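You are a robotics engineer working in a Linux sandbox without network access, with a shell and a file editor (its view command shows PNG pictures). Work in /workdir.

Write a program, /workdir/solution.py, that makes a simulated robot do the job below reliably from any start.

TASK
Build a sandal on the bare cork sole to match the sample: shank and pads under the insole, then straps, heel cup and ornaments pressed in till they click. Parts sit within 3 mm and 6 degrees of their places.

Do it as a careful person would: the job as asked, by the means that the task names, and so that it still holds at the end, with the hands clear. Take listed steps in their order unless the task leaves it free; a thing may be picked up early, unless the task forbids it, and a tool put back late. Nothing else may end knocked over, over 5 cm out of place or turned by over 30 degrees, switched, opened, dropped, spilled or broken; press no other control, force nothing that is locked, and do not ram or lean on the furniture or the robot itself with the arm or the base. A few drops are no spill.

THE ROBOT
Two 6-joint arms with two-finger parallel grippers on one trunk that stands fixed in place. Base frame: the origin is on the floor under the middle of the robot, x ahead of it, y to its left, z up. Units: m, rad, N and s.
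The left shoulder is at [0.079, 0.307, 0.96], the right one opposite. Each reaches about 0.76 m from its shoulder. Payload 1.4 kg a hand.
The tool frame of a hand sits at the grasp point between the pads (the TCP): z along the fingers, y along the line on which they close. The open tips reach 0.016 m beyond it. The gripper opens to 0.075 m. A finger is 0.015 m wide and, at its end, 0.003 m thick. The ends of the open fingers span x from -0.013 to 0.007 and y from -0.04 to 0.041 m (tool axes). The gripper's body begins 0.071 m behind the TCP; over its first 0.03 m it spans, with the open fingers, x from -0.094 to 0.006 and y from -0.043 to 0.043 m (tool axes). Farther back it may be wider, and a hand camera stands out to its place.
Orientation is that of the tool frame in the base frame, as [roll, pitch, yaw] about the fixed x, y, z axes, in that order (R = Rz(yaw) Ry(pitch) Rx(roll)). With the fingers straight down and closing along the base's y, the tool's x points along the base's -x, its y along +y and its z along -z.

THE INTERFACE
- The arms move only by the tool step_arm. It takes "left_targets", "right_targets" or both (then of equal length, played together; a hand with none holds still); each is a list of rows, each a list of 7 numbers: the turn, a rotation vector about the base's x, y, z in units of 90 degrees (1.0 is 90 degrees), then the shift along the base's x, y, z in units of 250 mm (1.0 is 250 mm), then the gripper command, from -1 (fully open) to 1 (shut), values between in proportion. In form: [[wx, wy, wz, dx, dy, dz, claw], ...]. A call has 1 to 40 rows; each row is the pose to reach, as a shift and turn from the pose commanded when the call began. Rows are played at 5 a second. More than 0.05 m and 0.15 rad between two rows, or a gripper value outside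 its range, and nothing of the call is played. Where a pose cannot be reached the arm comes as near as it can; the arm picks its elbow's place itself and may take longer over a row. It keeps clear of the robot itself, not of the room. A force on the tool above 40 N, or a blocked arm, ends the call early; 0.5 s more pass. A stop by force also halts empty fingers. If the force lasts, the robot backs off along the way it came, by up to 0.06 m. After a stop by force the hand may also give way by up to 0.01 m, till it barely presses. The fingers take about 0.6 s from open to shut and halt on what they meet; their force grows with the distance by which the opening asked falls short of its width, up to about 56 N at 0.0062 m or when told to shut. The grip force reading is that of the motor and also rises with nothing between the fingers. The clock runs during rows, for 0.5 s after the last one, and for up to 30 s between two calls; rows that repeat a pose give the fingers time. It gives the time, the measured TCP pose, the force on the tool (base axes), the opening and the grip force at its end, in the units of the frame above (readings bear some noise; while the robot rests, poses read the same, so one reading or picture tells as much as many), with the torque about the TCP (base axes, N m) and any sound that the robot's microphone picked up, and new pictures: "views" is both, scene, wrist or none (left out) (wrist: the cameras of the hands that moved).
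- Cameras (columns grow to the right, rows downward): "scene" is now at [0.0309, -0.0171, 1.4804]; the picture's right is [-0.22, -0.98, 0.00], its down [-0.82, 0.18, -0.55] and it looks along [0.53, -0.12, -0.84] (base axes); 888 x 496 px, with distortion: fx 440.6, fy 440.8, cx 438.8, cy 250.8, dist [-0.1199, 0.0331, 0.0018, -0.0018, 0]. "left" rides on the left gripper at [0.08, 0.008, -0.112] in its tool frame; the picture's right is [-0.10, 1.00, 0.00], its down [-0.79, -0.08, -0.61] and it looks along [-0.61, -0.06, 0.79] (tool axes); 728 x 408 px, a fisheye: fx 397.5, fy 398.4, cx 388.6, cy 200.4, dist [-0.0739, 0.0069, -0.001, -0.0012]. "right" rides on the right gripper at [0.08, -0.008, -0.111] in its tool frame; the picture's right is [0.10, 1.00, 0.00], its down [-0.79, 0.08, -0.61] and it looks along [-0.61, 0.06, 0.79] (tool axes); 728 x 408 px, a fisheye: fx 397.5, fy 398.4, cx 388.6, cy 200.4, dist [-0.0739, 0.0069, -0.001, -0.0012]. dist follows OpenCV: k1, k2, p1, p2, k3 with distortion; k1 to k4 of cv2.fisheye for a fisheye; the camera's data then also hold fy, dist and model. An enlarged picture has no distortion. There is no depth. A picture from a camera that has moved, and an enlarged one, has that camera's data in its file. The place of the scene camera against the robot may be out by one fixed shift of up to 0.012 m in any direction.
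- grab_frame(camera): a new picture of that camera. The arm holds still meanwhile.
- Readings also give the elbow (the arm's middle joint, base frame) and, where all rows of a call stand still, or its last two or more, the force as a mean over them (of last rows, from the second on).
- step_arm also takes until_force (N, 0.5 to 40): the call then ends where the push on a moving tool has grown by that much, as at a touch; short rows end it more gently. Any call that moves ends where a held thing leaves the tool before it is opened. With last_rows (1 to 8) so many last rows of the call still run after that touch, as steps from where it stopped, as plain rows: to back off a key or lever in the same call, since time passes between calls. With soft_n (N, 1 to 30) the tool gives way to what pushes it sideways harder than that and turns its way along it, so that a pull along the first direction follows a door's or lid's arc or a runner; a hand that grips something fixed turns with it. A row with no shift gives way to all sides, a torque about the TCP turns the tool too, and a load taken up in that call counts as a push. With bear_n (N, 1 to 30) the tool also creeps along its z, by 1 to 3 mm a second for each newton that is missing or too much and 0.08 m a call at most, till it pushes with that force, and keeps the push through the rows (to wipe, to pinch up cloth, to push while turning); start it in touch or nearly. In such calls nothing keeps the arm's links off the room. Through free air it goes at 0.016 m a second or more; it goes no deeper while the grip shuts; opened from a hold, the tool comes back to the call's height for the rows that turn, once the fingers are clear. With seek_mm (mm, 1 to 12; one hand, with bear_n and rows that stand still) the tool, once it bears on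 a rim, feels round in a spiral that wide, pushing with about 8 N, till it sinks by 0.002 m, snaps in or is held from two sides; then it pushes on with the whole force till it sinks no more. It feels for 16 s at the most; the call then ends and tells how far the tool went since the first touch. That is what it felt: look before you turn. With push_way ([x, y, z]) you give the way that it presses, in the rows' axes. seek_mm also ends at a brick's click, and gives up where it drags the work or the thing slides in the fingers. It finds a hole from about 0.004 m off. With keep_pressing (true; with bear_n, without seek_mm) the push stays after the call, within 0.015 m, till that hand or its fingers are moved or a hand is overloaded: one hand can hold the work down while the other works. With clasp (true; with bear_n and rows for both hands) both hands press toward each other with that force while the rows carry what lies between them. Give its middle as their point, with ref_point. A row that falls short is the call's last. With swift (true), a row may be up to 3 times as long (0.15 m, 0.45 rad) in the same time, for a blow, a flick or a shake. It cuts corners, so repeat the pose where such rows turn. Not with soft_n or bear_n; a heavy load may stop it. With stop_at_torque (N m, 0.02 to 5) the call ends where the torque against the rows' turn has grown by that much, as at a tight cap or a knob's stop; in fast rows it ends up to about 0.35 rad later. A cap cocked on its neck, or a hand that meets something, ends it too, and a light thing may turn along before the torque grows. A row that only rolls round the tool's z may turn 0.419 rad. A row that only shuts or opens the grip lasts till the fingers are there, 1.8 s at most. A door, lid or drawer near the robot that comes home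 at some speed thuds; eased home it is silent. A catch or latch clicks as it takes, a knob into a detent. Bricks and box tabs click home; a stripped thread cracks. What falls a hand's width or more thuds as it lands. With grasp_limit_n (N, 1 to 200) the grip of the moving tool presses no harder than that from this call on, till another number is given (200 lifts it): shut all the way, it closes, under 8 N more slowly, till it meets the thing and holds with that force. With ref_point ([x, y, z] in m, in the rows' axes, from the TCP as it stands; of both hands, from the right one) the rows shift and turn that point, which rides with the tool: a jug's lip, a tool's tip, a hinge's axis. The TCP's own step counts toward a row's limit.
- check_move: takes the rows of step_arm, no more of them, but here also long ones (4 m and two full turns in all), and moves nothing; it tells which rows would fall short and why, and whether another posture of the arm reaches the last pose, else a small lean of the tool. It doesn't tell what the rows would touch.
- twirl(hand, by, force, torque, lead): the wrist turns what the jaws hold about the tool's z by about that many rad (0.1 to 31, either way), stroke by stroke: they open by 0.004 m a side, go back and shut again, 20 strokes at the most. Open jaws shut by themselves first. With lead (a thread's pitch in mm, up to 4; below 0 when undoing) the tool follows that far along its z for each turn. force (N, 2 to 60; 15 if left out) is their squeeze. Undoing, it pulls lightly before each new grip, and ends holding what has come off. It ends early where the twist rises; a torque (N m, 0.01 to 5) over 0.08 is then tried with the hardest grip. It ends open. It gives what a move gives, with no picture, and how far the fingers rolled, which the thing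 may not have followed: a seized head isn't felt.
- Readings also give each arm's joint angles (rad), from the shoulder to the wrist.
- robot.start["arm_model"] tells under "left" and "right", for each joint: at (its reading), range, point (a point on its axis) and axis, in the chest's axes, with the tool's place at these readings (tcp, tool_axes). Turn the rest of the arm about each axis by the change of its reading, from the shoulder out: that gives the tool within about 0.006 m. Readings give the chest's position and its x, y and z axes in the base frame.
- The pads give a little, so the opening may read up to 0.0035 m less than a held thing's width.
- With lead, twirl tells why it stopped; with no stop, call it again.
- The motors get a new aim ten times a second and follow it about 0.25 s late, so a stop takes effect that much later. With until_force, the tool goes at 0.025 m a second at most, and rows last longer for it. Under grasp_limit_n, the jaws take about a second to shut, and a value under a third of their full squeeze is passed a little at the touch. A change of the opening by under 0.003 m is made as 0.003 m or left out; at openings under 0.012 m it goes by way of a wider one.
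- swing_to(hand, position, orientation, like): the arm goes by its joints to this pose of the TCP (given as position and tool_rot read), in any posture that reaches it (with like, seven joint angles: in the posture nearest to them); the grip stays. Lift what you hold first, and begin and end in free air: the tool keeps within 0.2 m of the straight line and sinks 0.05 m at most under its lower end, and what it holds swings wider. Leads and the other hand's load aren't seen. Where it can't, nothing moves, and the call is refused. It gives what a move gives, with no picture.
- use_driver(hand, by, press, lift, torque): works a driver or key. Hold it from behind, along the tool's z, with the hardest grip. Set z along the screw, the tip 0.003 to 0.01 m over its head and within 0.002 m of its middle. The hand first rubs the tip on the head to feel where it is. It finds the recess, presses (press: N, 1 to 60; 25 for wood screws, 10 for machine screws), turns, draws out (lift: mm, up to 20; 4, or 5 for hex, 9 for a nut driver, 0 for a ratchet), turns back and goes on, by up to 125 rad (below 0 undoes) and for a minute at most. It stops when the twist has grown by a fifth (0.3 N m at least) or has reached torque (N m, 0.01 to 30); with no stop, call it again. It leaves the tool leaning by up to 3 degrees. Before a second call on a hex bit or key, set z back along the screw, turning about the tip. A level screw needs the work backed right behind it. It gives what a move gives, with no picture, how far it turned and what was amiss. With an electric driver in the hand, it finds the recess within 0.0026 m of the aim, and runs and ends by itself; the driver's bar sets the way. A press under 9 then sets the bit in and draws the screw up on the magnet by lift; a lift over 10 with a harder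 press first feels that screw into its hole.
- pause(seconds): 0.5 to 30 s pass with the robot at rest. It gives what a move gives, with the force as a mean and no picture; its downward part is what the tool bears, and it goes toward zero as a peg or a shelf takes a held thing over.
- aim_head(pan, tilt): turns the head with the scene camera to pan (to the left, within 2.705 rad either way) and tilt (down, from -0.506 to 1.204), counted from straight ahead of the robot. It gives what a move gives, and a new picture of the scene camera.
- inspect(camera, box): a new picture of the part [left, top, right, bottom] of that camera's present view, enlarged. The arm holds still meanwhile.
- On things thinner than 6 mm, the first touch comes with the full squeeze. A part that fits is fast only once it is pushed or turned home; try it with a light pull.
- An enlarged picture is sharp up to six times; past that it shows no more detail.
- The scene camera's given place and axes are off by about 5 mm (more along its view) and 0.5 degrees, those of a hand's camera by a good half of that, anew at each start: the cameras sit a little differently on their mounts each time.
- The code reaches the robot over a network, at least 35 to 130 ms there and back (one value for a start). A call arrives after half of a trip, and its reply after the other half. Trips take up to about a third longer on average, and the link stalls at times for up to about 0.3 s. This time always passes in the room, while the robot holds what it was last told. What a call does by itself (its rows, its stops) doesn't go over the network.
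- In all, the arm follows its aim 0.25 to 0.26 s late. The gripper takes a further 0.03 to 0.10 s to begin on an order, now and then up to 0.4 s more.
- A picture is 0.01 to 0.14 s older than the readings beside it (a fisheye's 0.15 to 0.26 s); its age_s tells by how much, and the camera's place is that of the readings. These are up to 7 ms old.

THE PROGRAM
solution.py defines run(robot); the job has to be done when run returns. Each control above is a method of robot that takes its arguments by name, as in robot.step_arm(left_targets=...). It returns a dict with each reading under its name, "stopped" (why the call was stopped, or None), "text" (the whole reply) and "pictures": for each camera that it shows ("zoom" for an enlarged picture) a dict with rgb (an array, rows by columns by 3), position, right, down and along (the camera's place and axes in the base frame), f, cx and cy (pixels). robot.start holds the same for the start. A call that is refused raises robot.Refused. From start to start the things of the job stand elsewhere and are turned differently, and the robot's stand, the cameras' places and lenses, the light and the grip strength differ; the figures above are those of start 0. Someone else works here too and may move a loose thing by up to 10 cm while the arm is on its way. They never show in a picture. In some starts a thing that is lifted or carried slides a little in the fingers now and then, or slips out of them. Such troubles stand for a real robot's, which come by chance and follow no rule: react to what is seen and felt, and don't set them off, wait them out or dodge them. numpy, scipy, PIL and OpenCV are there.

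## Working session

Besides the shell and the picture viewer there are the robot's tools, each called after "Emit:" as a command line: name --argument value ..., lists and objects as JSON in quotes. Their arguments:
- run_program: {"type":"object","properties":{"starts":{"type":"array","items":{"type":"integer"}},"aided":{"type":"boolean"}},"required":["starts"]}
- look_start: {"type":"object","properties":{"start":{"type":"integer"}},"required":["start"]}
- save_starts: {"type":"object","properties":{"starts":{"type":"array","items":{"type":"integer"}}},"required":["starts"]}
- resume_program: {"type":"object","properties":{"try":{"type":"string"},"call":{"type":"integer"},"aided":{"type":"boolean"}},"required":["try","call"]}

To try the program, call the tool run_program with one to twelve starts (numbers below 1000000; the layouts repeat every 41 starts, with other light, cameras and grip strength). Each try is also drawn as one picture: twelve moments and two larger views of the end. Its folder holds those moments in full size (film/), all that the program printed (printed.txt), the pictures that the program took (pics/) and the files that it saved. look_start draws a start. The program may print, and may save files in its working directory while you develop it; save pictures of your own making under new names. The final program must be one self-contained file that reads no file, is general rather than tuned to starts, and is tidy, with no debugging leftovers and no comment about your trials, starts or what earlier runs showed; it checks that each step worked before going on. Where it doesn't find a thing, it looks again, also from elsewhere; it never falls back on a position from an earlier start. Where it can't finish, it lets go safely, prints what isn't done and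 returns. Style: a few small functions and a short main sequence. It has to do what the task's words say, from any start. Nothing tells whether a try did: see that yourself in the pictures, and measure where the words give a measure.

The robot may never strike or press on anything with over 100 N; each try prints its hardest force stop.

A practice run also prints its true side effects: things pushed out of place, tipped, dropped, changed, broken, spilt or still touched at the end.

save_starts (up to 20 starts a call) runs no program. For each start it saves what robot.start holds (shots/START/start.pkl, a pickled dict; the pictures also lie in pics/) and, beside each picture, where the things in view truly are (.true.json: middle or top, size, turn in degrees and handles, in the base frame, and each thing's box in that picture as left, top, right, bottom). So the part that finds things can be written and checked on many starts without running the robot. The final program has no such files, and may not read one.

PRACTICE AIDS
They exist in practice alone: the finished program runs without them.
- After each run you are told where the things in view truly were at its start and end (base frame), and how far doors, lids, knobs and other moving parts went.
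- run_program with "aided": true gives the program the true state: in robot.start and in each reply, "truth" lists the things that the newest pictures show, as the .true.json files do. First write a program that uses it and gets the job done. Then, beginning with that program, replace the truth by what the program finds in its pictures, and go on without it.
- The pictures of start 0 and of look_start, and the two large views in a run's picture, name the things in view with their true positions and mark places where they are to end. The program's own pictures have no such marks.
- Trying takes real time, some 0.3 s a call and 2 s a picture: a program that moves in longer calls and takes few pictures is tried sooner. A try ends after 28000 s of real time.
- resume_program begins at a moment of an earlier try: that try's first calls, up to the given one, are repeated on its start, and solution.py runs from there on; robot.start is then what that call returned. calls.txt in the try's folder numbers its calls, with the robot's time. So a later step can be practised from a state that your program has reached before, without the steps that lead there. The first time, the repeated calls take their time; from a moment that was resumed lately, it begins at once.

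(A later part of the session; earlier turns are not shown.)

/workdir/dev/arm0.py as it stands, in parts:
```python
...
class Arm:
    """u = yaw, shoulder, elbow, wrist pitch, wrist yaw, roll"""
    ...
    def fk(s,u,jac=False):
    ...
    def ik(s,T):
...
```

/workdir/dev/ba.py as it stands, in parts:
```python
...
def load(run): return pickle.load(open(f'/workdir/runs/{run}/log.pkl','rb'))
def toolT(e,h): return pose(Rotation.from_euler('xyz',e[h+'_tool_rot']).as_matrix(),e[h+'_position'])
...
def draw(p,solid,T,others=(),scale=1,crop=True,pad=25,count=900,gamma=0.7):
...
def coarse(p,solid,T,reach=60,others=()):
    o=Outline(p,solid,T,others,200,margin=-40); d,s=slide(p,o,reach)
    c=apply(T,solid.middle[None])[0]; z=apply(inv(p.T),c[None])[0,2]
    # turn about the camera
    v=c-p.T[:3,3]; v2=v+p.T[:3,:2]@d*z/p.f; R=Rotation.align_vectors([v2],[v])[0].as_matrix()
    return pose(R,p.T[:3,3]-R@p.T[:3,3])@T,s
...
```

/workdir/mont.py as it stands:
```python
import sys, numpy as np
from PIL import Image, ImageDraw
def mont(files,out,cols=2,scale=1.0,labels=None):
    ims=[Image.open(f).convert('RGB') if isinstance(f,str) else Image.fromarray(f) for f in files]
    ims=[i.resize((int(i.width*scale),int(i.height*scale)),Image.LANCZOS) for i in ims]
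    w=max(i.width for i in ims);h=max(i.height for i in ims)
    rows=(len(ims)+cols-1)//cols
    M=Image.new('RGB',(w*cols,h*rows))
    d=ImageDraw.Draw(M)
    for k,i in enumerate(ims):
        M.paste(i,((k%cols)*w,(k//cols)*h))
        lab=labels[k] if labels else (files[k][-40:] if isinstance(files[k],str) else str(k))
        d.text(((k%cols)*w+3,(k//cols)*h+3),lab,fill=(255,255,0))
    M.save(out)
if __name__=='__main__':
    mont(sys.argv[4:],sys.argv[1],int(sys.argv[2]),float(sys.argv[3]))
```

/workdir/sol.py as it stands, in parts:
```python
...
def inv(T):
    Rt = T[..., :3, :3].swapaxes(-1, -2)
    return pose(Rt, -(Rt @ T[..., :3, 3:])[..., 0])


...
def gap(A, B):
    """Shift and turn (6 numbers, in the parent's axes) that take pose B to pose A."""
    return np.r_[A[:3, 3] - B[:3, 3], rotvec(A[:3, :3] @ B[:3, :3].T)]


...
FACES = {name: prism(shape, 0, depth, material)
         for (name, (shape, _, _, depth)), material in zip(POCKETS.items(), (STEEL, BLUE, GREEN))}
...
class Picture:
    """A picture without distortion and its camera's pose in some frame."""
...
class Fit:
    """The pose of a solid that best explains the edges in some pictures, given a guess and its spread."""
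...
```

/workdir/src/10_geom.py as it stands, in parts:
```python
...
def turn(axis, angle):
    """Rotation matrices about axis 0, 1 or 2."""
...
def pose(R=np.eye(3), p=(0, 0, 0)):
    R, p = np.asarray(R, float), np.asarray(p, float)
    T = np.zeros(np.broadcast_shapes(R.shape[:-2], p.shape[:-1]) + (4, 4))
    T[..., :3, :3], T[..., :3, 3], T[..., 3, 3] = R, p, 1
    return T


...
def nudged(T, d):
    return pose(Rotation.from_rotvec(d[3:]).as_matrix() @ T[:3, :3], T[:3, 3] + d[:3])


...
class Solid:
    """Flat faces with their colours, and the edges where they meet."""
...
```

View /workdir/start0/pics/000_scene.png

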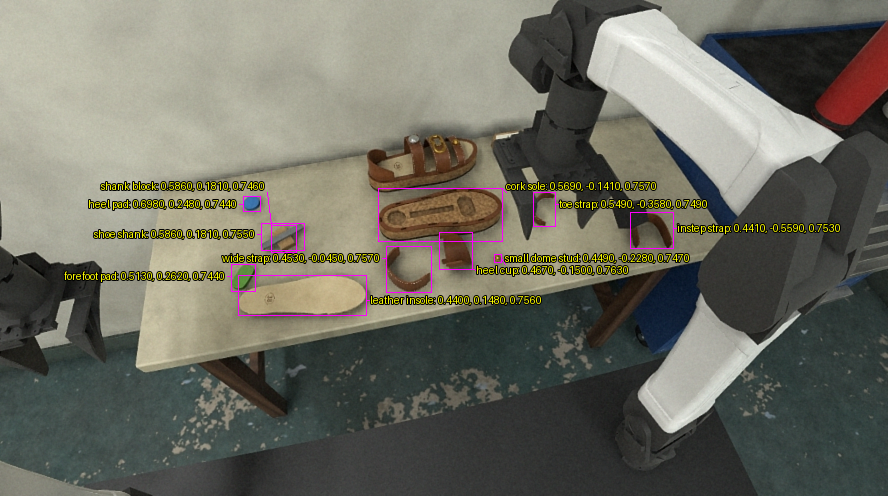

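```bash
cd /workdir; cat > dev/t6.py <<'EOF'
from ba import *
def mirror(faces): return [(m,[l[::-1]*[-1,1,1] for l in ls]) for m,ls in faces]
S=Solid(mirror(FACES['sample'])); ims=[]
L=load('009_start1'); 
for e in L:
    if e['n'] in(51,59,130,138):
        p=Picture(e['pictures']['zoom']); tr=[t for t in e['truth'] if 'finished' in t['name']]
        tr=tr[0]; T0=pose(turn(2,np.radians(tr['yaw'])),[*tr['centre'][:2],0.74]); T,s=coarse(p,S,T0,50)
        f=Fit([(p,())],S,T0,[.02]*3+[.1]*3,(16,12,8,6,4,3),T,count=1500); print(f.quality); ims.append(draw(p,S,f.T,scale=800,count=3000))
mont(ims,'/workdir/v/m.png',2,1)
EOF
cd dev; python3 t6.py; python3 - <<'EOF'
import json
d=json.load(open('/workdir/shots/1/pics/000_scene.true.json')) if __import__('os').path.exists('/workdir/shots/1/pics/000_scene.true.json') else None
print(json.dumps(d)[:3000])
EOF
ls /workdir/shots/1 /workdir/shots/1/*
```

```text
0.7672334558823529
0.8096930533117932
0.7568584070796459
0.831712789827973
{"time_s": 0.0, "things": [{"name": "cork sole", "centre": [0.469, -0.041, 0.757], "size": [0.098, 0.254, 0.034], "yaw": -180.0, "tilt": 0, "foot_top_z": [0.74, 0.774], "box": [380, 204, 512, 255]}, {"name": "shoe shank", "centre": [0.551, 0.269, 0.755], "size": [0.014, 0.09, 0.006], "yaw": 153.0, "tilt": 0, "foot_top_z": [0.752, 0.758], "box": [275, 192, 314, 214]}, {"name": "heel pad", "centre": [0.648, 0.252, 0.744], "size": [0.036, 0.036, 0.009], "yaw": 70.0, "tilt": 0, "foot_top_z": [0.74, 0.749], "box": [301, 162, 318, 177]}, {"name": "forefoot pad", "centre": [0.463, 0.159, 0.744], "size": [0.052, 0.03, 0.009], "yaw": -9.0, "tilt": 0, "foot_top_z": [0.74, 0.749], "box": [336, 227, 355, 252]}, {"name": "leather insole", "centre": [0.344, 0.203, 0.756], "size": [0.079, 0.235, 0.004], "yaw": 174.0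, "tilt": 0, "foot_top_z": [0.754, 0.758], "box": [254, 274, 378, 317]}, {"name": "heel cup", "centre": [0.467, -0.251, 0.763], "size": [0.068, 0.047, 0.057], "yaw": 175.0, "tilt": 90, "foot_top_z": [0.74, 0.787], "box": [535, 205, 571, 240]}, {"name": "toe strap", "centre": [0.341, -0.083, 0.749], "size": [0.083, 0.018, 0.036], "yaw": 13.0, "tilt": 90, "foot_top_z": [0.74, 0.758], "box": [456, 270, 484, 315]}, {"name": "wide strap", "centre": [0.309, -0.253, 0.757], "size": [0.087, 0.034, 0.053], "yaw": -78.0, "tilt": 90, "foot_top_z": [0.74, 0.774], "box": [538, 280, 590, 320]}, {"name": "instep strap", "centre": [0.621, -0.466, 0.753], "size": [0.073, 0.026, 0.076], "yaw": -133.0, "tilt": 90, "foot_top_z": [0.74, 0.766], "box": [613, 147, 655, 185]}, {"name": "small dome stud", "centre": [0.367, -0.228, 0.747], "size": [0.014, 0.014, 0.014], "yaw": -10.0, "tilt": 0, "foot_top_z": [0.74, 0.754], "box": [543, 272, 551, 279]}, {"name": "sandal buckle", "centre": [0.601, -0.367, 0.762], "size": [0.056, 0.029, 0.009], "yaw": 178.0, "tilt": 0, "foot_top_z": [0.758, 0.767], "box": [585, 163, 600, 184]}, {"name": "large dome stud", "centre": [0.514, -0.439, 0.747], "size": [0.022, 0.022, 0.014], "yaw": -109.0, "tilt": 0, "foot_top_z": [0.74, 0.754], "box": [627, 204, 639, 213]}, {"name": "insole rest", "centre": [0.344, 0.204, 0.747], "size": [0.22, 0.03, 0.014], "yaw": -96.0, "tilt": 0, "foot_top_z": [0.74, 0.754]}, {"name": "vacuum flask", "centre": [0.4, -0.82, 1.086], "size": [0.076, 0.076, 0.253], "yaw": 0.0, "tilt": 0, "foot_top_z": [0.96, 1.213]}, {"name": "ornament stand", "centre": [0.564, -0.366, 0.749], "size": [0.05, 0.15, 0.018], "yaw": -92.0, "tilt": 0, "foot_top_z": [0.74, 0.758], "box": [576, 162, 613, 221]}, {"name": "shank block", "centre": [0.551, 0.269, 0.746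], "size": [0.03, 0.05, 0.012], "yaw": -117.0, "tilt": 0, "foot_top_z": [0.74, 0.752], "box": [283, 193, 309, 218]}]}
/workdir/shots/1/start.pkl

/workdir/shots/1:
pics
start.pkl

/workdir/shots/1/pics:
000_left.json
000_left.png
000_left.true.json
000_right.json
000_right.png
000_right.true.json
000_scene.json
000_scene.png
000_scene.true.json
```

View /workdir/v/m.png

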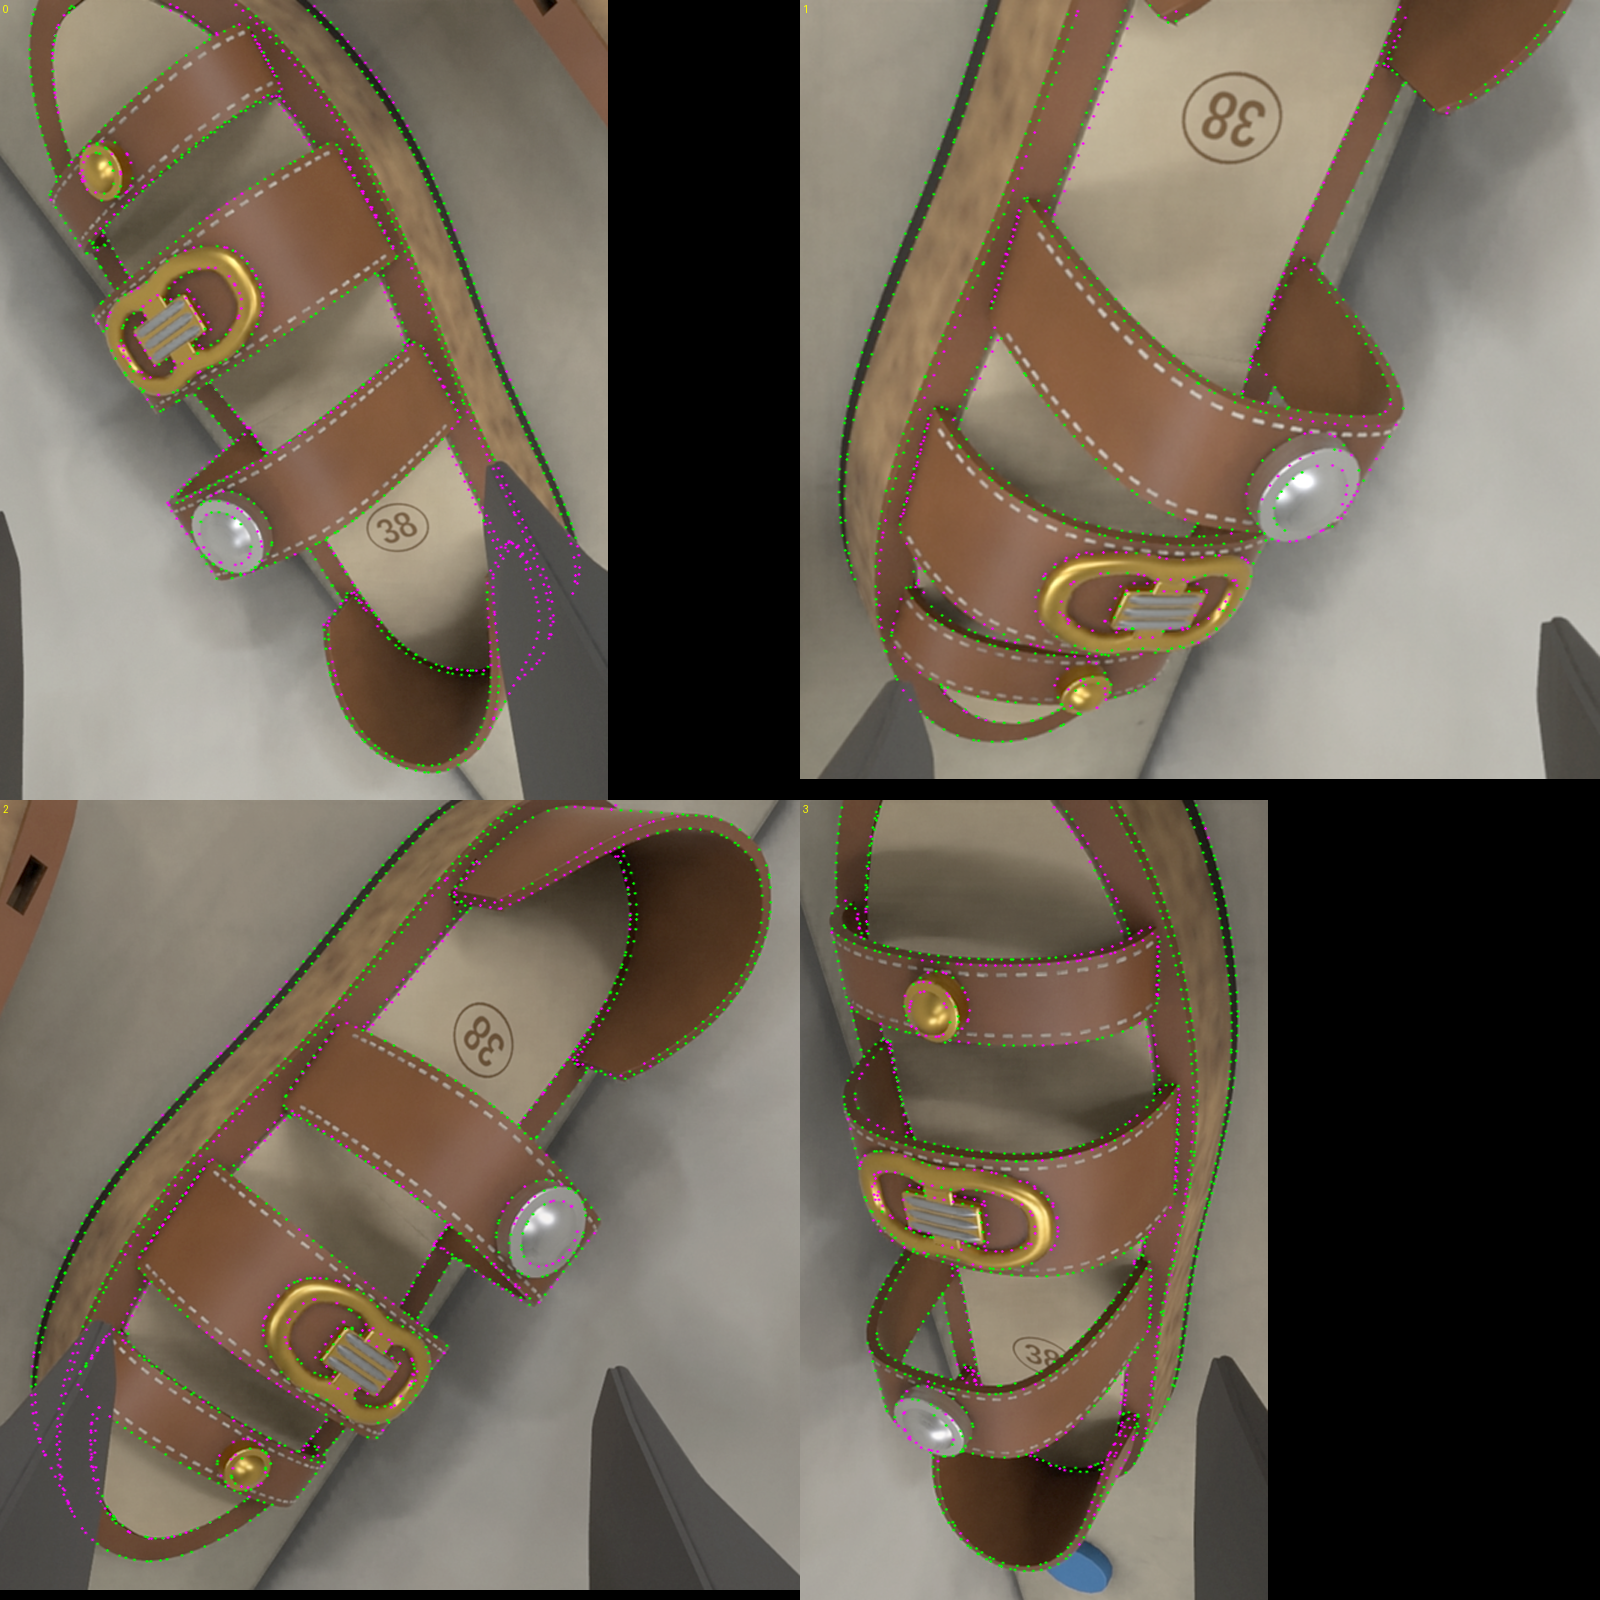

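```bash
cd /workdir; cat dev/m_sole2.py; python3 - <<'EOF'
import pickle
d=pickle.load(open('/workdir/dev/sole3.pkl','rb'))
print(type(d),len(d)); print([type(x) for x in d]); 
v=d[1]; print(len(v), type(v[0])); print(v[0] if not isinstance(v[0],dict) else v[0].keys())
EOF
```

```text
from ba import *
from scipy.interpolate import CubicSpline
import m_sole
x,vs=pickle.load(open('/workdir/dev/sole2.pkl','rb')); p0=dict(zip(m_sole.K,x)); s=0.991; dy=1.15
o=m_sole.out+m_sole.no*x[len(m_sole.K):len(m_sole.K)+40,None]; o[0]=(0,-129.3)
o=(o+[0,dy])*s; o[0]=(-0.6,-127)
t=np.r_[0,np.cumsum(np.linalg.norm(np.diff(np.r_[o,o[:1]],axis=0),axis=1))]; sp=CubicSpline(t,np.r_[o,o[:1]])
tt=np.linspace(0,t[-1],2000); d=sp(tt,1); run=np.cumsum(1+60*np.abs(np.gradient(np.unwrap(np.arctan2(d[:,1],d[:,0])),tt))); 
base=sp(np.interp(np.linspace(run[0],run[-1],31),run,tt)); nb=normals_of(base); nb[0]=nb[-1]=(0,1)
def curve(points,count):
    points=np.asarray(points,float); t=np.r_[0,np.cumsum(np.linalg.norm(np.diff(points,axis=0),axis=1))]
    return CubicSpline(t,points)(np.interp(np.linspace(0,len(t)-1,count),np.arange(len(t)),t))
def inset(outline,by):
    return outline+by*unit(np.roll(outline,-1,0)-np.roll(outline,1,0))[:,::-1]*[1,-1]
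P={k:v*s if k[-1]!='y' and k!='hy0' else (v+dy)*s for k,v in p0.items() if k not in('top','band','sole','taper','floor','sw','lh','li','lw','lt','pd','kd','fd')}
P.update(top=34,band=31,sole=5,floor=31,ins=8.5,pd=9,kd=6,fd=9); K=list(P)
def build(x):
    p=dict(zip(K,x)); c=base+nb*np.r_[x[len(K):],x[len(K)]][:,None]; build.c=c; o=curve(c,91)[:-1]; i=inset(o,p['ins'])
    sl=[oblong(10.8,3.8,p['hx0'],p['hy0'])]+[oblong(3.8,l,p[k+'x'+j],p[k+'y']) for k,l in zip('hiwt',(10.8,20.8,28.8,12.8)) for j in '12']
    pk=[circle(p['pr'],p['px'],p['py'],16),oblong(p['kw'],p['kl'],p['kx'],p['ky']),oblong(p['fw'],p['fl'],p['fx'],p['fy'],p['fr'])]
    F=prism(o,0,p['sole'],BLACK,False)+prism(o,p['sole'],p['band'],CORK,False)+prism(o,p['band'],p['top'],LEATHER,False)
    F+=flat(o,p['top'],LEATHER,[i]+sl)+pit(i,p['floor'],p['top'],SHADE)+flat(i,p['floor'],CORK,pk)
    for q in sl: F+=pit(q,24,p['top'],SHADE)+flat(q,24,SHADE)
    for q,d in zip(pk,('pd','kd','fd')): F+=pit(q,p['floor']-p[d],p['floor'],PIT)+flat(q,p['floor']-p[d],PIT)
    return F
if __name__=='__main__':
    x0=np.r_[list(P.values()),np.zeros(30)]; S=Solid(build(x0)); print(S.low,S.high); L={e['n']:e for e in load('009_start1')}; views=[]
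    for n,T in vs:
        p=Picture(L[n]['pictures']['zoom']); T=T@shift(0,-dy*MM,0); T[:3,3]=p.T[:3,3]+(T[:3,3]-p.T[:3,3])*s
        views.append(dict(p=p,T=T,guess=T,spread=[.02]*3+[.1]*3,n=n))
    sig=np.ones(len(x0))*.7; sig[K.index('top')]=.001
    def extra(x):
        build(x); o=curve(build.c,91); lo,hi=o.min(0),o.max(0); return np.r_[(hi[1]-lo[1]-254)/0.02,(hi+lo)/0.02,(x[K.index('kl')]-91.05)/0.02]
    x,sd=bundle(build,x0,sig,views,reaches=(5,4,3,2.5,2.5,2),extra=extra)
    print({k:round(float(a),2) for k,a in zip(K,x)}); S=Solid(build(x)); print(S.low*1e3,S.high*1e3); print(build.c.round(1).tolist())
    pickle.dump((x,[(v['n'],v['T']) for v in views]),open('/workdir/dev/sole3.pkl','wb'))
    mont([draw(v['p'],S,v['T'],scale=900,count=1500) for v in views[0:22:21]],'/workdir/v/m.png',2,1)
<class 'tuple'> 2
[<class 'numpy.ndarray'>, <class 'list'>]
27 <class 'tuple'>
(6, array([[-0.99948346,  0.02389811,  0.02148699,  0.47115927],
       [-0.02393034, -0.99971285, -0.00124408, -0.0338337 ],
       [ 0.02145109, -0.00175763,  0.99976835,  0.74165694],
       [ 0.        ,  0.        ,  0.        ,  1.        ]]))
```

```bash
cd /workdir/dev; cat > kin2.py <<'EOF'
from ba import *
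from arm0 import Arm
from scipy.optimize import least_squares
x,vs=pickle.load(open('sole3.pkl','rb')); LL=load('009_start1'); L={e['n']:e for e in LL}
A={h:Arm(None,h) for h in('left','right')}
D=[]
for n,T in vs:
    e=L[n]; h=e['args']['camera']; p=Picture(e['pictures']['zoom']); Tt=toolT(e,h); u=A[h].ik(Tt)[0]
    D.append((h,u,inv(p.T)@T,inv(Tt)@p.T))
M0={h:pose(Rotation.from_matrix([d[3][:3,:3] for d in D if d[0]==h]).mean().as_matrix(),np.mean([d[3][:3,3] for d in D if d[0]==h],0)) for h in A}
def grav(a,u):
    T,J,pts=a.fk(u,True); ax=J[3:].T
    ms=[(1.4,(pts[1]+pts[2])/2,1),(1.0,(pts[2]+pts[3])/2,2),(0.45,(pts[3]+pts[4])/2,3),(0.4,pts[4]+T[:3,2]*0.02,4),(0.6,T[:3,3]+T[:3,:3]@[-0.03,0,-0.085],5)]
    return np.array([sum(m*np.cross(c-pts[i],[0,0,-9.81])@ax[i] for m,c,k in ms if k>=i) for i in range(6)])
G=[grav(A[d[0]],d[1]) for d in D]; print(np.array(G).round(2))
def res(x,mode,raw=False):
    S=pose(turn(2,np.pi+x[2]),[0.469+x[0],-0.041+x[1],0.74]); r=[]
    for (h,u,C,_),g in zip(D,G):
        k=h=='right'; o=x[3+6*k:9+6*k]; M=nudged(M0[h],x[15+6*k:21+6*k]); du=o.copy()
        if mode>0: du=du+x[27:33]*g
        if mode>1: du=du+x[33:39]*np.tanh(g/0.05)
        if mode>2: du=du+x[39+6*k:45+6*k]*(u-[0,.3,1.5,.8,0,0])
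        e=gap(A[h].fk(u+du)@M@C,S); r.append(e)
    r=np.array(r)
    if raw: return r
    return np.r_[(r/[.0005,.0005,.0007,.004,.004,.002]).ravel(),x[:3]/[.0005,.0005,.005],x[3:15]/.05,x[15:27]/np.tile([.003]*3+[.005]*3,2),x[27:33]/.02,x[33:39]/.02,x[39:]/.02]
for mode in range(4):
    s=least_squares(res,np.zeros(51),args=(mode,)); r=res(s.x,mode,True)*[1e3,1e3,1e3,57.3,57.3,57.3]
    print('mode',mode,'rms',r.std(0),'\n off deg',np.degrees(s.x[3:15]),'\n mount',s.x[15:27]*np.tile([1e3]*3+[57.3]*3,2),'\n sag deg/Nm',np.degrees(s.x[27:33]),'backl',np.degrees(s.x[33:39]),'scale',s.x[39:], s.x[:3])
print(np.c_[[d[1] for d in D],r].round(2))
print('raw',(res(np.zeros(51),0,True)*[1e3,1e3,1e3,57.3,57.3,57.3]).round(1))
EOF
python3 kin2.py
```

```text
[[ 0.   11.02  4.98  0.19 -0.33 -0.01]
 [ 0.   10.65  5.07  0.27  0.15  0.02]
 [ 0.   10.26  5.06  0.31 -0.12 -0.  ]
 [ 0.   10.65  5.08  0.27 -0.16 -0.03]
 [ 0.   10.48  5.1   0.32 -0.18 -0.02]
 [ 0.   10.35  5.09  0.32  0.12 -0.  ]
 [ 0.    8.17  5.12  0.68 -0.02  0.  ]
 [ 0.   11.9   4.93  0.13  0.27  0.01]
 [ 0.   12.14  5.    0.17 -0.03  0.  ]
 [ 0.   11.12  4.78  0.05  0.27  0.01]
 [ 0.   10.82  4.96  0.21 -0.02  0.  ]
 [ 0.   10.26  4.85  0.07 -0.3  -0.  ]
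 [ 0.   10.24  4.89  0.09 -0.13 -0.01]
 [ 0.    8.31  5.02  0.42  0.09 -0.  ]
 [ 0.   10.69  4.92  0.1  -0.   -0.01]
 [ 0.   10.24  4.92  0.11  0.04  0.  ]
 [ 0.   11.27  4.67 -0.12  0.38 -0.02]
 [ 0.    9.67  4.97  0.23  0.17  0.02]
 [ 0.    9.65  4.95  0.21 -0.14 -0.  ]
 [ 0.   10.43  4.84  0.06  0.2  -0.  ]
 [ 0.    6.78  5.01  0.68 -0.01  0.  ]
 [ 0.   10.98  4.61 -0.11 -0.25 -0.01]
 [ 0.    9.68  4.86  0.24  0.03 -0.  ]
 [ 0.   11.47  4.73 -0.04 -0.26 -0.01]
 [ 0.   10.76  4.95  0.21  0.03  0.  ]
 [ 0.   12.26  4.83  0.   -0.26 -0.01]
 [ 0.   11.82  4.99  0.19  0.01 -0.  ]]
mode 0 rms [0.8828 1.1094 1.07   0.2737 0.2674 0.1656] 
 off deg [-0.9194 -0.8447  1.67   -2.2403  0.5769  1.5482 -0.5226  0.277  -0.2097  1.3699 -0.7371 -0.3185] 
 mount [-2.6612 -1.4654  0.5589 -0.1561 -0.3089  0.041   2.4916  4.7998  0.1078  0.0332  0.1365 -0.1015] 
 sag deg/Nm [0. 0. 0. 0. 0. 0.] backl [0. 0. 0. 0. 0. 0.] scale [0. 0. 0. 0. 0. 0. 0. 0. 0. 0. 0. 0.] [-0.0008 -0.0032 -0.0128]
mode 1 rms [0.7757 1.0292 0.9959 0.2468 0.2531 0.1641] 
 off deg [-0.8842 -1.2693 -1.4227 -2.1445  0.5842  1.54   -0.5546 -0.1211 -3.3139  1.6093 -0.7317 -0.4196] 
 mount [-2.6709 -1.2964  0.974  -0.17   -0.3532  0.0375  2.4265  4.8386  0.8755  0.0494  0.0908 -0.1031] 
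 sag deg/Nm [-0.      0.0554  0.5415  0.5459 -0.2128 -0.5913] backl [0. 0. 0. 0. 0. 0.] scale [0. 0. 0. 0. 0. 0. 0. 0. 0. 0. 0. 0.] [-0.     -0.0032 -0.0119]
mode 2 rms [0.7288 1.0136 1.0246 0.2585 0.244  0.1627] 
 off deg [-0.8554 -1.0599  0.3704 -2.332   0.5794  1.5151 -0.5442  0.1777 -1.7482  1.5764 -0.73   -0.4619] 
 mount [-2.7714 -1.3688  0.7851 -0.1792 -0.3487  0.0386  2.4179  4.8483  0.8232  0.048   0.0704 -0.1037] 
 sag deg/Nm [-0.      0.0457  0.2505  0.4647 -0.706  -0.0147] backl [-0.     -0.1412 -0.2204  0.1226  0.0942 -0.1375] scale [0. 0. 0. 0. 0. 0. 0. 0. 0. 0. 0. 0.] [ 0.0001 -0.003  -0.0111]
mode 3 rms [0.5445 0.922  0.7811 0.2773 0.1751 0.1438] 
 off deg [-0.8796 -2.1344  0.4914 -3.1174  0.6085  1.5703 -0.0622 -0.0212 -3.7056  2.4508 -0.7174 -0.417 ] 
 mount [-3.1541 -1.5159 -1.7636 -0.1796 -0.163   0.0416  2.6787  4.369   0.7035 -0.0013  0.0847 -0.0942] 
 sag deg/Nm [-0.      0.1844  0.472  -0.1129  0.7232 -0.0101] backl [-0.     -0.3449 -0.5143  0.0954  0.099  -0.2214] scale [-0.0058 -0.0243 -0.0226 -0.0165  0.0113  0.0002 -0.0083 -0.0109  0.0108 -0.0043  0.0111  0.0008] [ 0.0004 -0.0008 -0.0084]
[[-0.98  0.83  1.09  1.08  0.48  1.69  0.22 -1.18  1.33 -0.41 -0.02 -0.22]
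 [-0.6   0.75  1.16  1.02 -0.14 -1.26  0.44  1.59 -0.88 -0.27  0.41  0.17]
 [-0.87  0.69  1.29  0.9   0.34 -0.85  0.7  -0.26  1.29 -0.37  0.09 -0.1 ]
 [-0.83  0.75  1.12  1.03  0.23  0.58  1.03  1.27 -0.35 -0.13  0.24 -0.  ]
 [-0.82  0.72  1.22  0.96  0.19  1.42  0.56  0.89  0.33 -0.23  0.15  0.04]
 [-0.52  0.7   1.27  0.92 -0.35  1.01 -0.98 -0.06 -0.86 -0.16  0.47  0.09]
 [-0.72  0.38  1.83  0.39  0.06 -0.11 -0.51 -0.63  0.02 -0.52  0.12  0.08]
 [-0.48  1.02  0.88  1.14 -0.35 -1.49 -0.18  0.66 -0.46 -0.07  0.42 -0.02]
 [-0.72  1.07  0.73  1.18  0.15 -0.78  0.19 -0.87  0.49 -0.07  0.11 -0.21]
 [-0.35  0.89  1.13  1.07 -0.35 -1.35 -0.04 -0.16 -0.58  0.    0.24 -0.02]
 [-0.61  0.8   1.19  0.96  0.14 -0.67 -0.58 -0.94 -0.26  0.04 -0.04 -0.18]
 [ 0.29  0.73  1.23  1.13  0.41  1.62 -0.85  1.32 -0.35  0.16 -0.01  0.28]
 [ 0.47  0.72  1.2   1.13  0.12  0.93 -0.25  0.77  0.5   0.05  0.06  0.21]
 [ 0.71  0.42  1.7   0.68 -0.27  0.77  0.12  0.84  0.33  0.09  0.2   0.06]
 [ 0.63  0.79  1.02  1.28 -0.14  1.75  0.82 -2.03  0.15  0.22  0.12 -0.29]
 [ 0.57  0.71  1.18  1.12 -0.01 -0.4   0.26 -0.58  0.71  0.39  0.03 -0.05]
 [ 0.95  0.94  0.98  1.34 -0.61 -1.89 -0.62  0.93  1.27  0.69  0.06  0.13]
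 [ 0.69  0.61  1.38  0.98 -0.17 -1.35  0.58 -1.12  0.75  0.39  0.28 -0.08]
 [ 0.35  0.61  1.39  0.96  0.39 -1.11 -0.33 -0.29 -0.13  0.34  0.3   0.02]
 [ 0.86  0.76  1.19  1.15 -0.52  1.56  0.87  0.35  0.77  0.09 -0.1  -0.19]
 [ 0.55  0.22  2.05  0.33  0.03 -0.05  0.43 -0.62 -0.54  0.25  0.32 -0.1 ]
 [ 0.19  0.9   1.12  1.18  0.33  1.07  0.42 -0.82 -0.5   0.3   0.21  0.09]
 [ 0.46  0.63  1.47  0.82 -0.12  0.51 -0.31  0.45 -0.89 -0.1   0.08  0.18]
 [ 0.33  0.97  0.99  1.19  0.34  1.23 -0.52 -1.22 -2.04  0.12  0.2  -0.01]
 [ 0.6   0.79  1.2   0.95 -0.15  0.64 -0.29  0.6  -0.8   0.05 -0.1   0.03]
 [ 0.46  1.15  0.7   1.28  0.34  1.36 -0.43 -0.58 -0.29  0.31 -0.15 -0.16]
 [ 0.69  0.99  0.9   1.08 -0.12  0.81 -0.37  0.9   0.66  0.37 -0.25  0.17]]
raw [[ 2.4  6.2  1.7  0.1  1.   1.3]
 [-5.9  3.4 -0.7 -0.3  2.5  1.6]
 [-4.3  5.1 -2.5 -0.4  1.7  1.2]
 [-1.3 10.6 -1.2  0.2  1.9  1.6]
 [ 1.7  9.1 -0.3  0.3  1.7  1.7]
 [-3.   7.  -2.3  0.2  3.   1.6]
 [-4.9  5.1 -8.  -0.4  2.5  1.2]
 [-4.   1.   2.4 -0.1  2.6  1.6]
 [-4.9  3.7  0.5 -0.2  1.7  1.4]
 [-2.4 -0.1  1.9 -0.2  2.7  1.7]
 [-3.9  2.8 -1.3 -0.1  1.8  1.4]
 [-0.6  3.3  1.7  1.2 -1.2 -0.4]
 [ 3.2  3.5  2.6  1.5 -1.  -0.3]
 [ 3.8  6.4  4.6  2.  -0.9 -0.2]
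 [-0.5  2.9  1.7  1.8 -0.7 -0.8]
 [ 8.1  7.6  3.6  1.9 -1.  -0.7]
 [-4.9 13.4 -3.4  2.3 -0.2 -0.4]
 [ 4.9 12.6  3.6  2.2 -0.7 -0.7]
 [ 8.4  8.3  4.8  1.6 -0.9 -0.6]
 [-1.4  5.2  1.8  1.9 -0.7 -0.6]
 [ 7.8  6.   6.9  2.1 -1.  -0.3]
 [ 1.5 -1.6  1.1  1.2 -0.8 -0.7]
 [ 5.3  3.2  3.7  1.4 -1.3 -0.3]
 [-0.3 -1.  -0.6  1.2 -0.7 -0.7]
 [ 4.   4.3  2.5  1.7 -1.2 -0.4]
 [-0.9  0.5  0.4  1.5 -0.9 -0.8]
 [ 2.3  4.8  2.5  2.1 -1.1 -0.3]]
```

```bash
cd /workdir
cat dev/an1.py; ls runs; cd dev; python3 - <<'EOF'
from ba import *
from arm0 import Arm
L=load('006_start1'); A={h:Arm(None,h) for h in('left','right')}
prev=None
for e in L[:70]:
    if 'cmd' in e:
        h,c=e['cmd']; uc=A[h].ik(c)[0]; u=A[h].ik(toolT(e,h))[0]
        if prev is not None: print(e['n'],len(e['args'][h+'_targets']),'dcmd',((uc-prev[0])*1e3).round(1),'du',((u-prev[1])*1e3).round(1),'lag',((uc-u)*1e3).round(1))
        prev=uc,u
print({k:v for k,v in L[5].items() if k not in('pictures','truth','args')})
EOF
```

```text
import sys; sys.path.insert(0,'dev')
from kin import *
L=pickle.load(open(sys.argv[1]+'/log.pkl','rb'))
np.set_printoptions(precision=1,suppress=True,linewidth=200)
for h in sys.argv[2:]:
  K=Kin(L[0]['arm_model'][h],np.array([0,0,0.96]))
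  for i,e in enumerate(L):
    if not e['tag'] or not (26<i<52 or 122<i<135): continue
    qc=e['tag'][1][h]
    T=T_(Rot.from_euler('xyz',e[h+'_tool_rot']).as_matrix(),e[h+'_position'])
    q=K.ik(T,qc); q2=np.array(e[h+'_joint angles'])[J6]
    print(i,((q-qc)*1e3),((q2-qc)*1e3).round().astype(int),(T[:3,3]-K.fk(qc)[:3,3])*1e3,e[h+'_elbow'])
003_start1
004_start1
005_start1
006_start1
007_start1
008_start1
009_start1
010_start1
011_start0
011_start1
011_start2
011_start3
011_start4
011_start5
011_start6
011_start7
011_start8
011_start9
{'stopped': None, 'text': "time_s: 5.9\nleft_position: [0.3605, 0.245, 0.8634]\nleft_tool_rot: [-3.128, 0.204, -2.854]\nleft_ft_force: [0.5, 1.0, -0.2]\nleft_moment: [-0.01, 0.0, -0.02]\nleft_width: 0.075\nleft_finger_force: 0.1\nleft_joint angles: [0.161, 0.201, 0.0, 2.066, 0.684, 1.648, 0.442]\nleft_elbow: [0.1321, 0.2881, 1.219]\nright_position: [0.4164, -0.1165, 0.8717]\nright_tool_rot: [3.136, 0.398, -3.133]\nright_ft_force: [-1.7, -1.2, 0.0]\nright_moment: [0.0, 0.0, 0.02]\nright_width: 0.075\nright_finger_force: 0.1\nright_joint angles: [0.501, 0.384, 0.0, 1.806, 0.593, 1.751, 0.459]\nright_elbow: [0.1641, -0.2429, 1.2049]\nleft joints allow a turn about the tool's z of: [2.618, -1.571]\nright joints allow a turn about the tool's z of: [1.571, -2.618]\nchest position: [-0.0001, -0.0002, 0.9599]\nchest axes: [[1.0, 0.0, 0.0], [0.0, 1.0, 0.0], [0.0, 0.0, 1.0]]\nhead pan, tilt: [-0.037, 1.066]", 'time_s': 5.9, 'left_position': [0.3605, 0.245, 0.8634], 'left_tool_rot': [-3.128, 0.204, -2.854], 'left_ft_force': [0.5, 1.0, -0.2], 'left_moment': [-0.01, 0.0, -0.02], 'left_width': 0.075, 'left_finger_force': 0.1, 'left_joint angles': [0.161, 0.201, 0.0, 2.066, 0.684, 1.648, 0.442], 'left_elbow': [0.1321, 0.2881, 1.219], 'right_position':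 [0.4164, -0.1165, 0.8717], 'right_tool_rot': [3.136, 0.398, -3.133], 'right_ft_force': [-1.7, -1.2, 0.0], 'right_moment': [0.0, 0.0, 0.02], 'right_width': 0.075, 'right_finger_force': 0.1, 'right_joint angles': [0.501, 0.384, 0.0, 1.806, 0.593, 1.751, 0.459], 'right_elbow': [0.1641, -0.2429, 1.2049], 'chest position': [-0.0001, -0.0002, 0.9599], 'chest axes': [[1.0, 0.0, 0.0], [0.0, 1.0, 0.0], [0.0, 0.0, 1.0]], 'head pan, tilt': [-0.037, 1.066], 'arm_model': {'left': {'at': [-0.47316, 0.10804, 0.0, 1.54462, 1.48039, 1.58301, -0.47141], 'range': [[-2.58309, 3.01942], [-1.53589, 2.05949], [0.0, 0.0], [0.03491, 3.05433], [-1.53589, 1.53589], [0.03491, 3.10669], [-2.05949, 2.05949]], 'point': [[0.06, 0.3, -0.0409], [0.0778, 0.3091, 0.0], [0.0778, 0.3091, 0.0], [0.1032, 0.3221, 0.2625], [0.3249, 0.4356, 0.3022], [0.3606, 0.4539, 0.2285], [0.3255, 0.4364, 0.1929]], 'axis': [[0.0, 0.0, -1.0], [-0.4556, 0.8902, 0.0], [0.0, 0.0, 0.0], [-0.4556, 0.8902, 0.0], [-0.4556, 0.8902, 0.0], [0.8901, 0.4556, 0.0084], [-0.0019, -0.0147, 0.9999]], 'slides': [False, False, False, False, False, False, False], 'tcp': [0.2818, 0.4382, 0.0618], 'tool_axes': [[-1.0, -0.0017, -0.002], [-0.0018, 0.9999, 0.0147], [0.0019, 0.0147, -0.9999]]}, 'right': {'at': [-0.67823, 0.07453, 0.0, 1.81444, 1.24739, 1.58301, -0.67649], 'range': [[-2.58309, 3.01942], [-1.53589, 2.05949], [0.0, 0.0], [0.03491, 3.05433], [-1.53589, 1.53589], [0.03491, 3.10669], [-2.05949, 2.05949]], 'point': [[0.06, -0.3, -0.0409], [0.0756, -0.3125, 0.0], [0.0756, -0.3125, 0.0], [0.0909, -0.3249, 0.2633], [0.2867, -0.4826, 0.2436], [0.3178, -0.5077, 0.1698], [0.2869, -0.4834, 0.1343]], 'axis': [[0.0, 0.0, 1.0], [0.6274, 0.7787, 0.0], [0.0, 0.0, 0.0], [0.6274, 0.7787, 0.0], [0.6274, 0.7787, 0.0], [-0.7787, 0.6274, -0.0053], [-0.0036, -0.0129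, -0.9999]], 'slides': [False, False, False, False, False, False, False], 'tcp': [0.2424, -0.485, 0.0035], 'tool_axes': [[-1.0, 0.0017, 0.0036], [0.0017, 0.9999, -0.0129], [-0.0036, -0.0129, -0.9999]]}}, 'left_mean force': [0.7, 0.31, 1.02], 'right_mean force': [-1.68, -0.82, -0.31], "left joints allow a turn about the tool's z of": [2.618, -1.571], "right joints allow a turn about the tool's z of": [1.571, -2.618], 'call': 'step_arm', 'tag': ('q', {'right': array([0.5101, 0.3932, 1.8007, 0.5911, 1.7558, 0.4587]), 'left': array([0.1686, 0.2087, 2.07  , 0.6824, 1.6574, 0.4428])}), 'n': 6, 'wall': 1.716538667678833}
```

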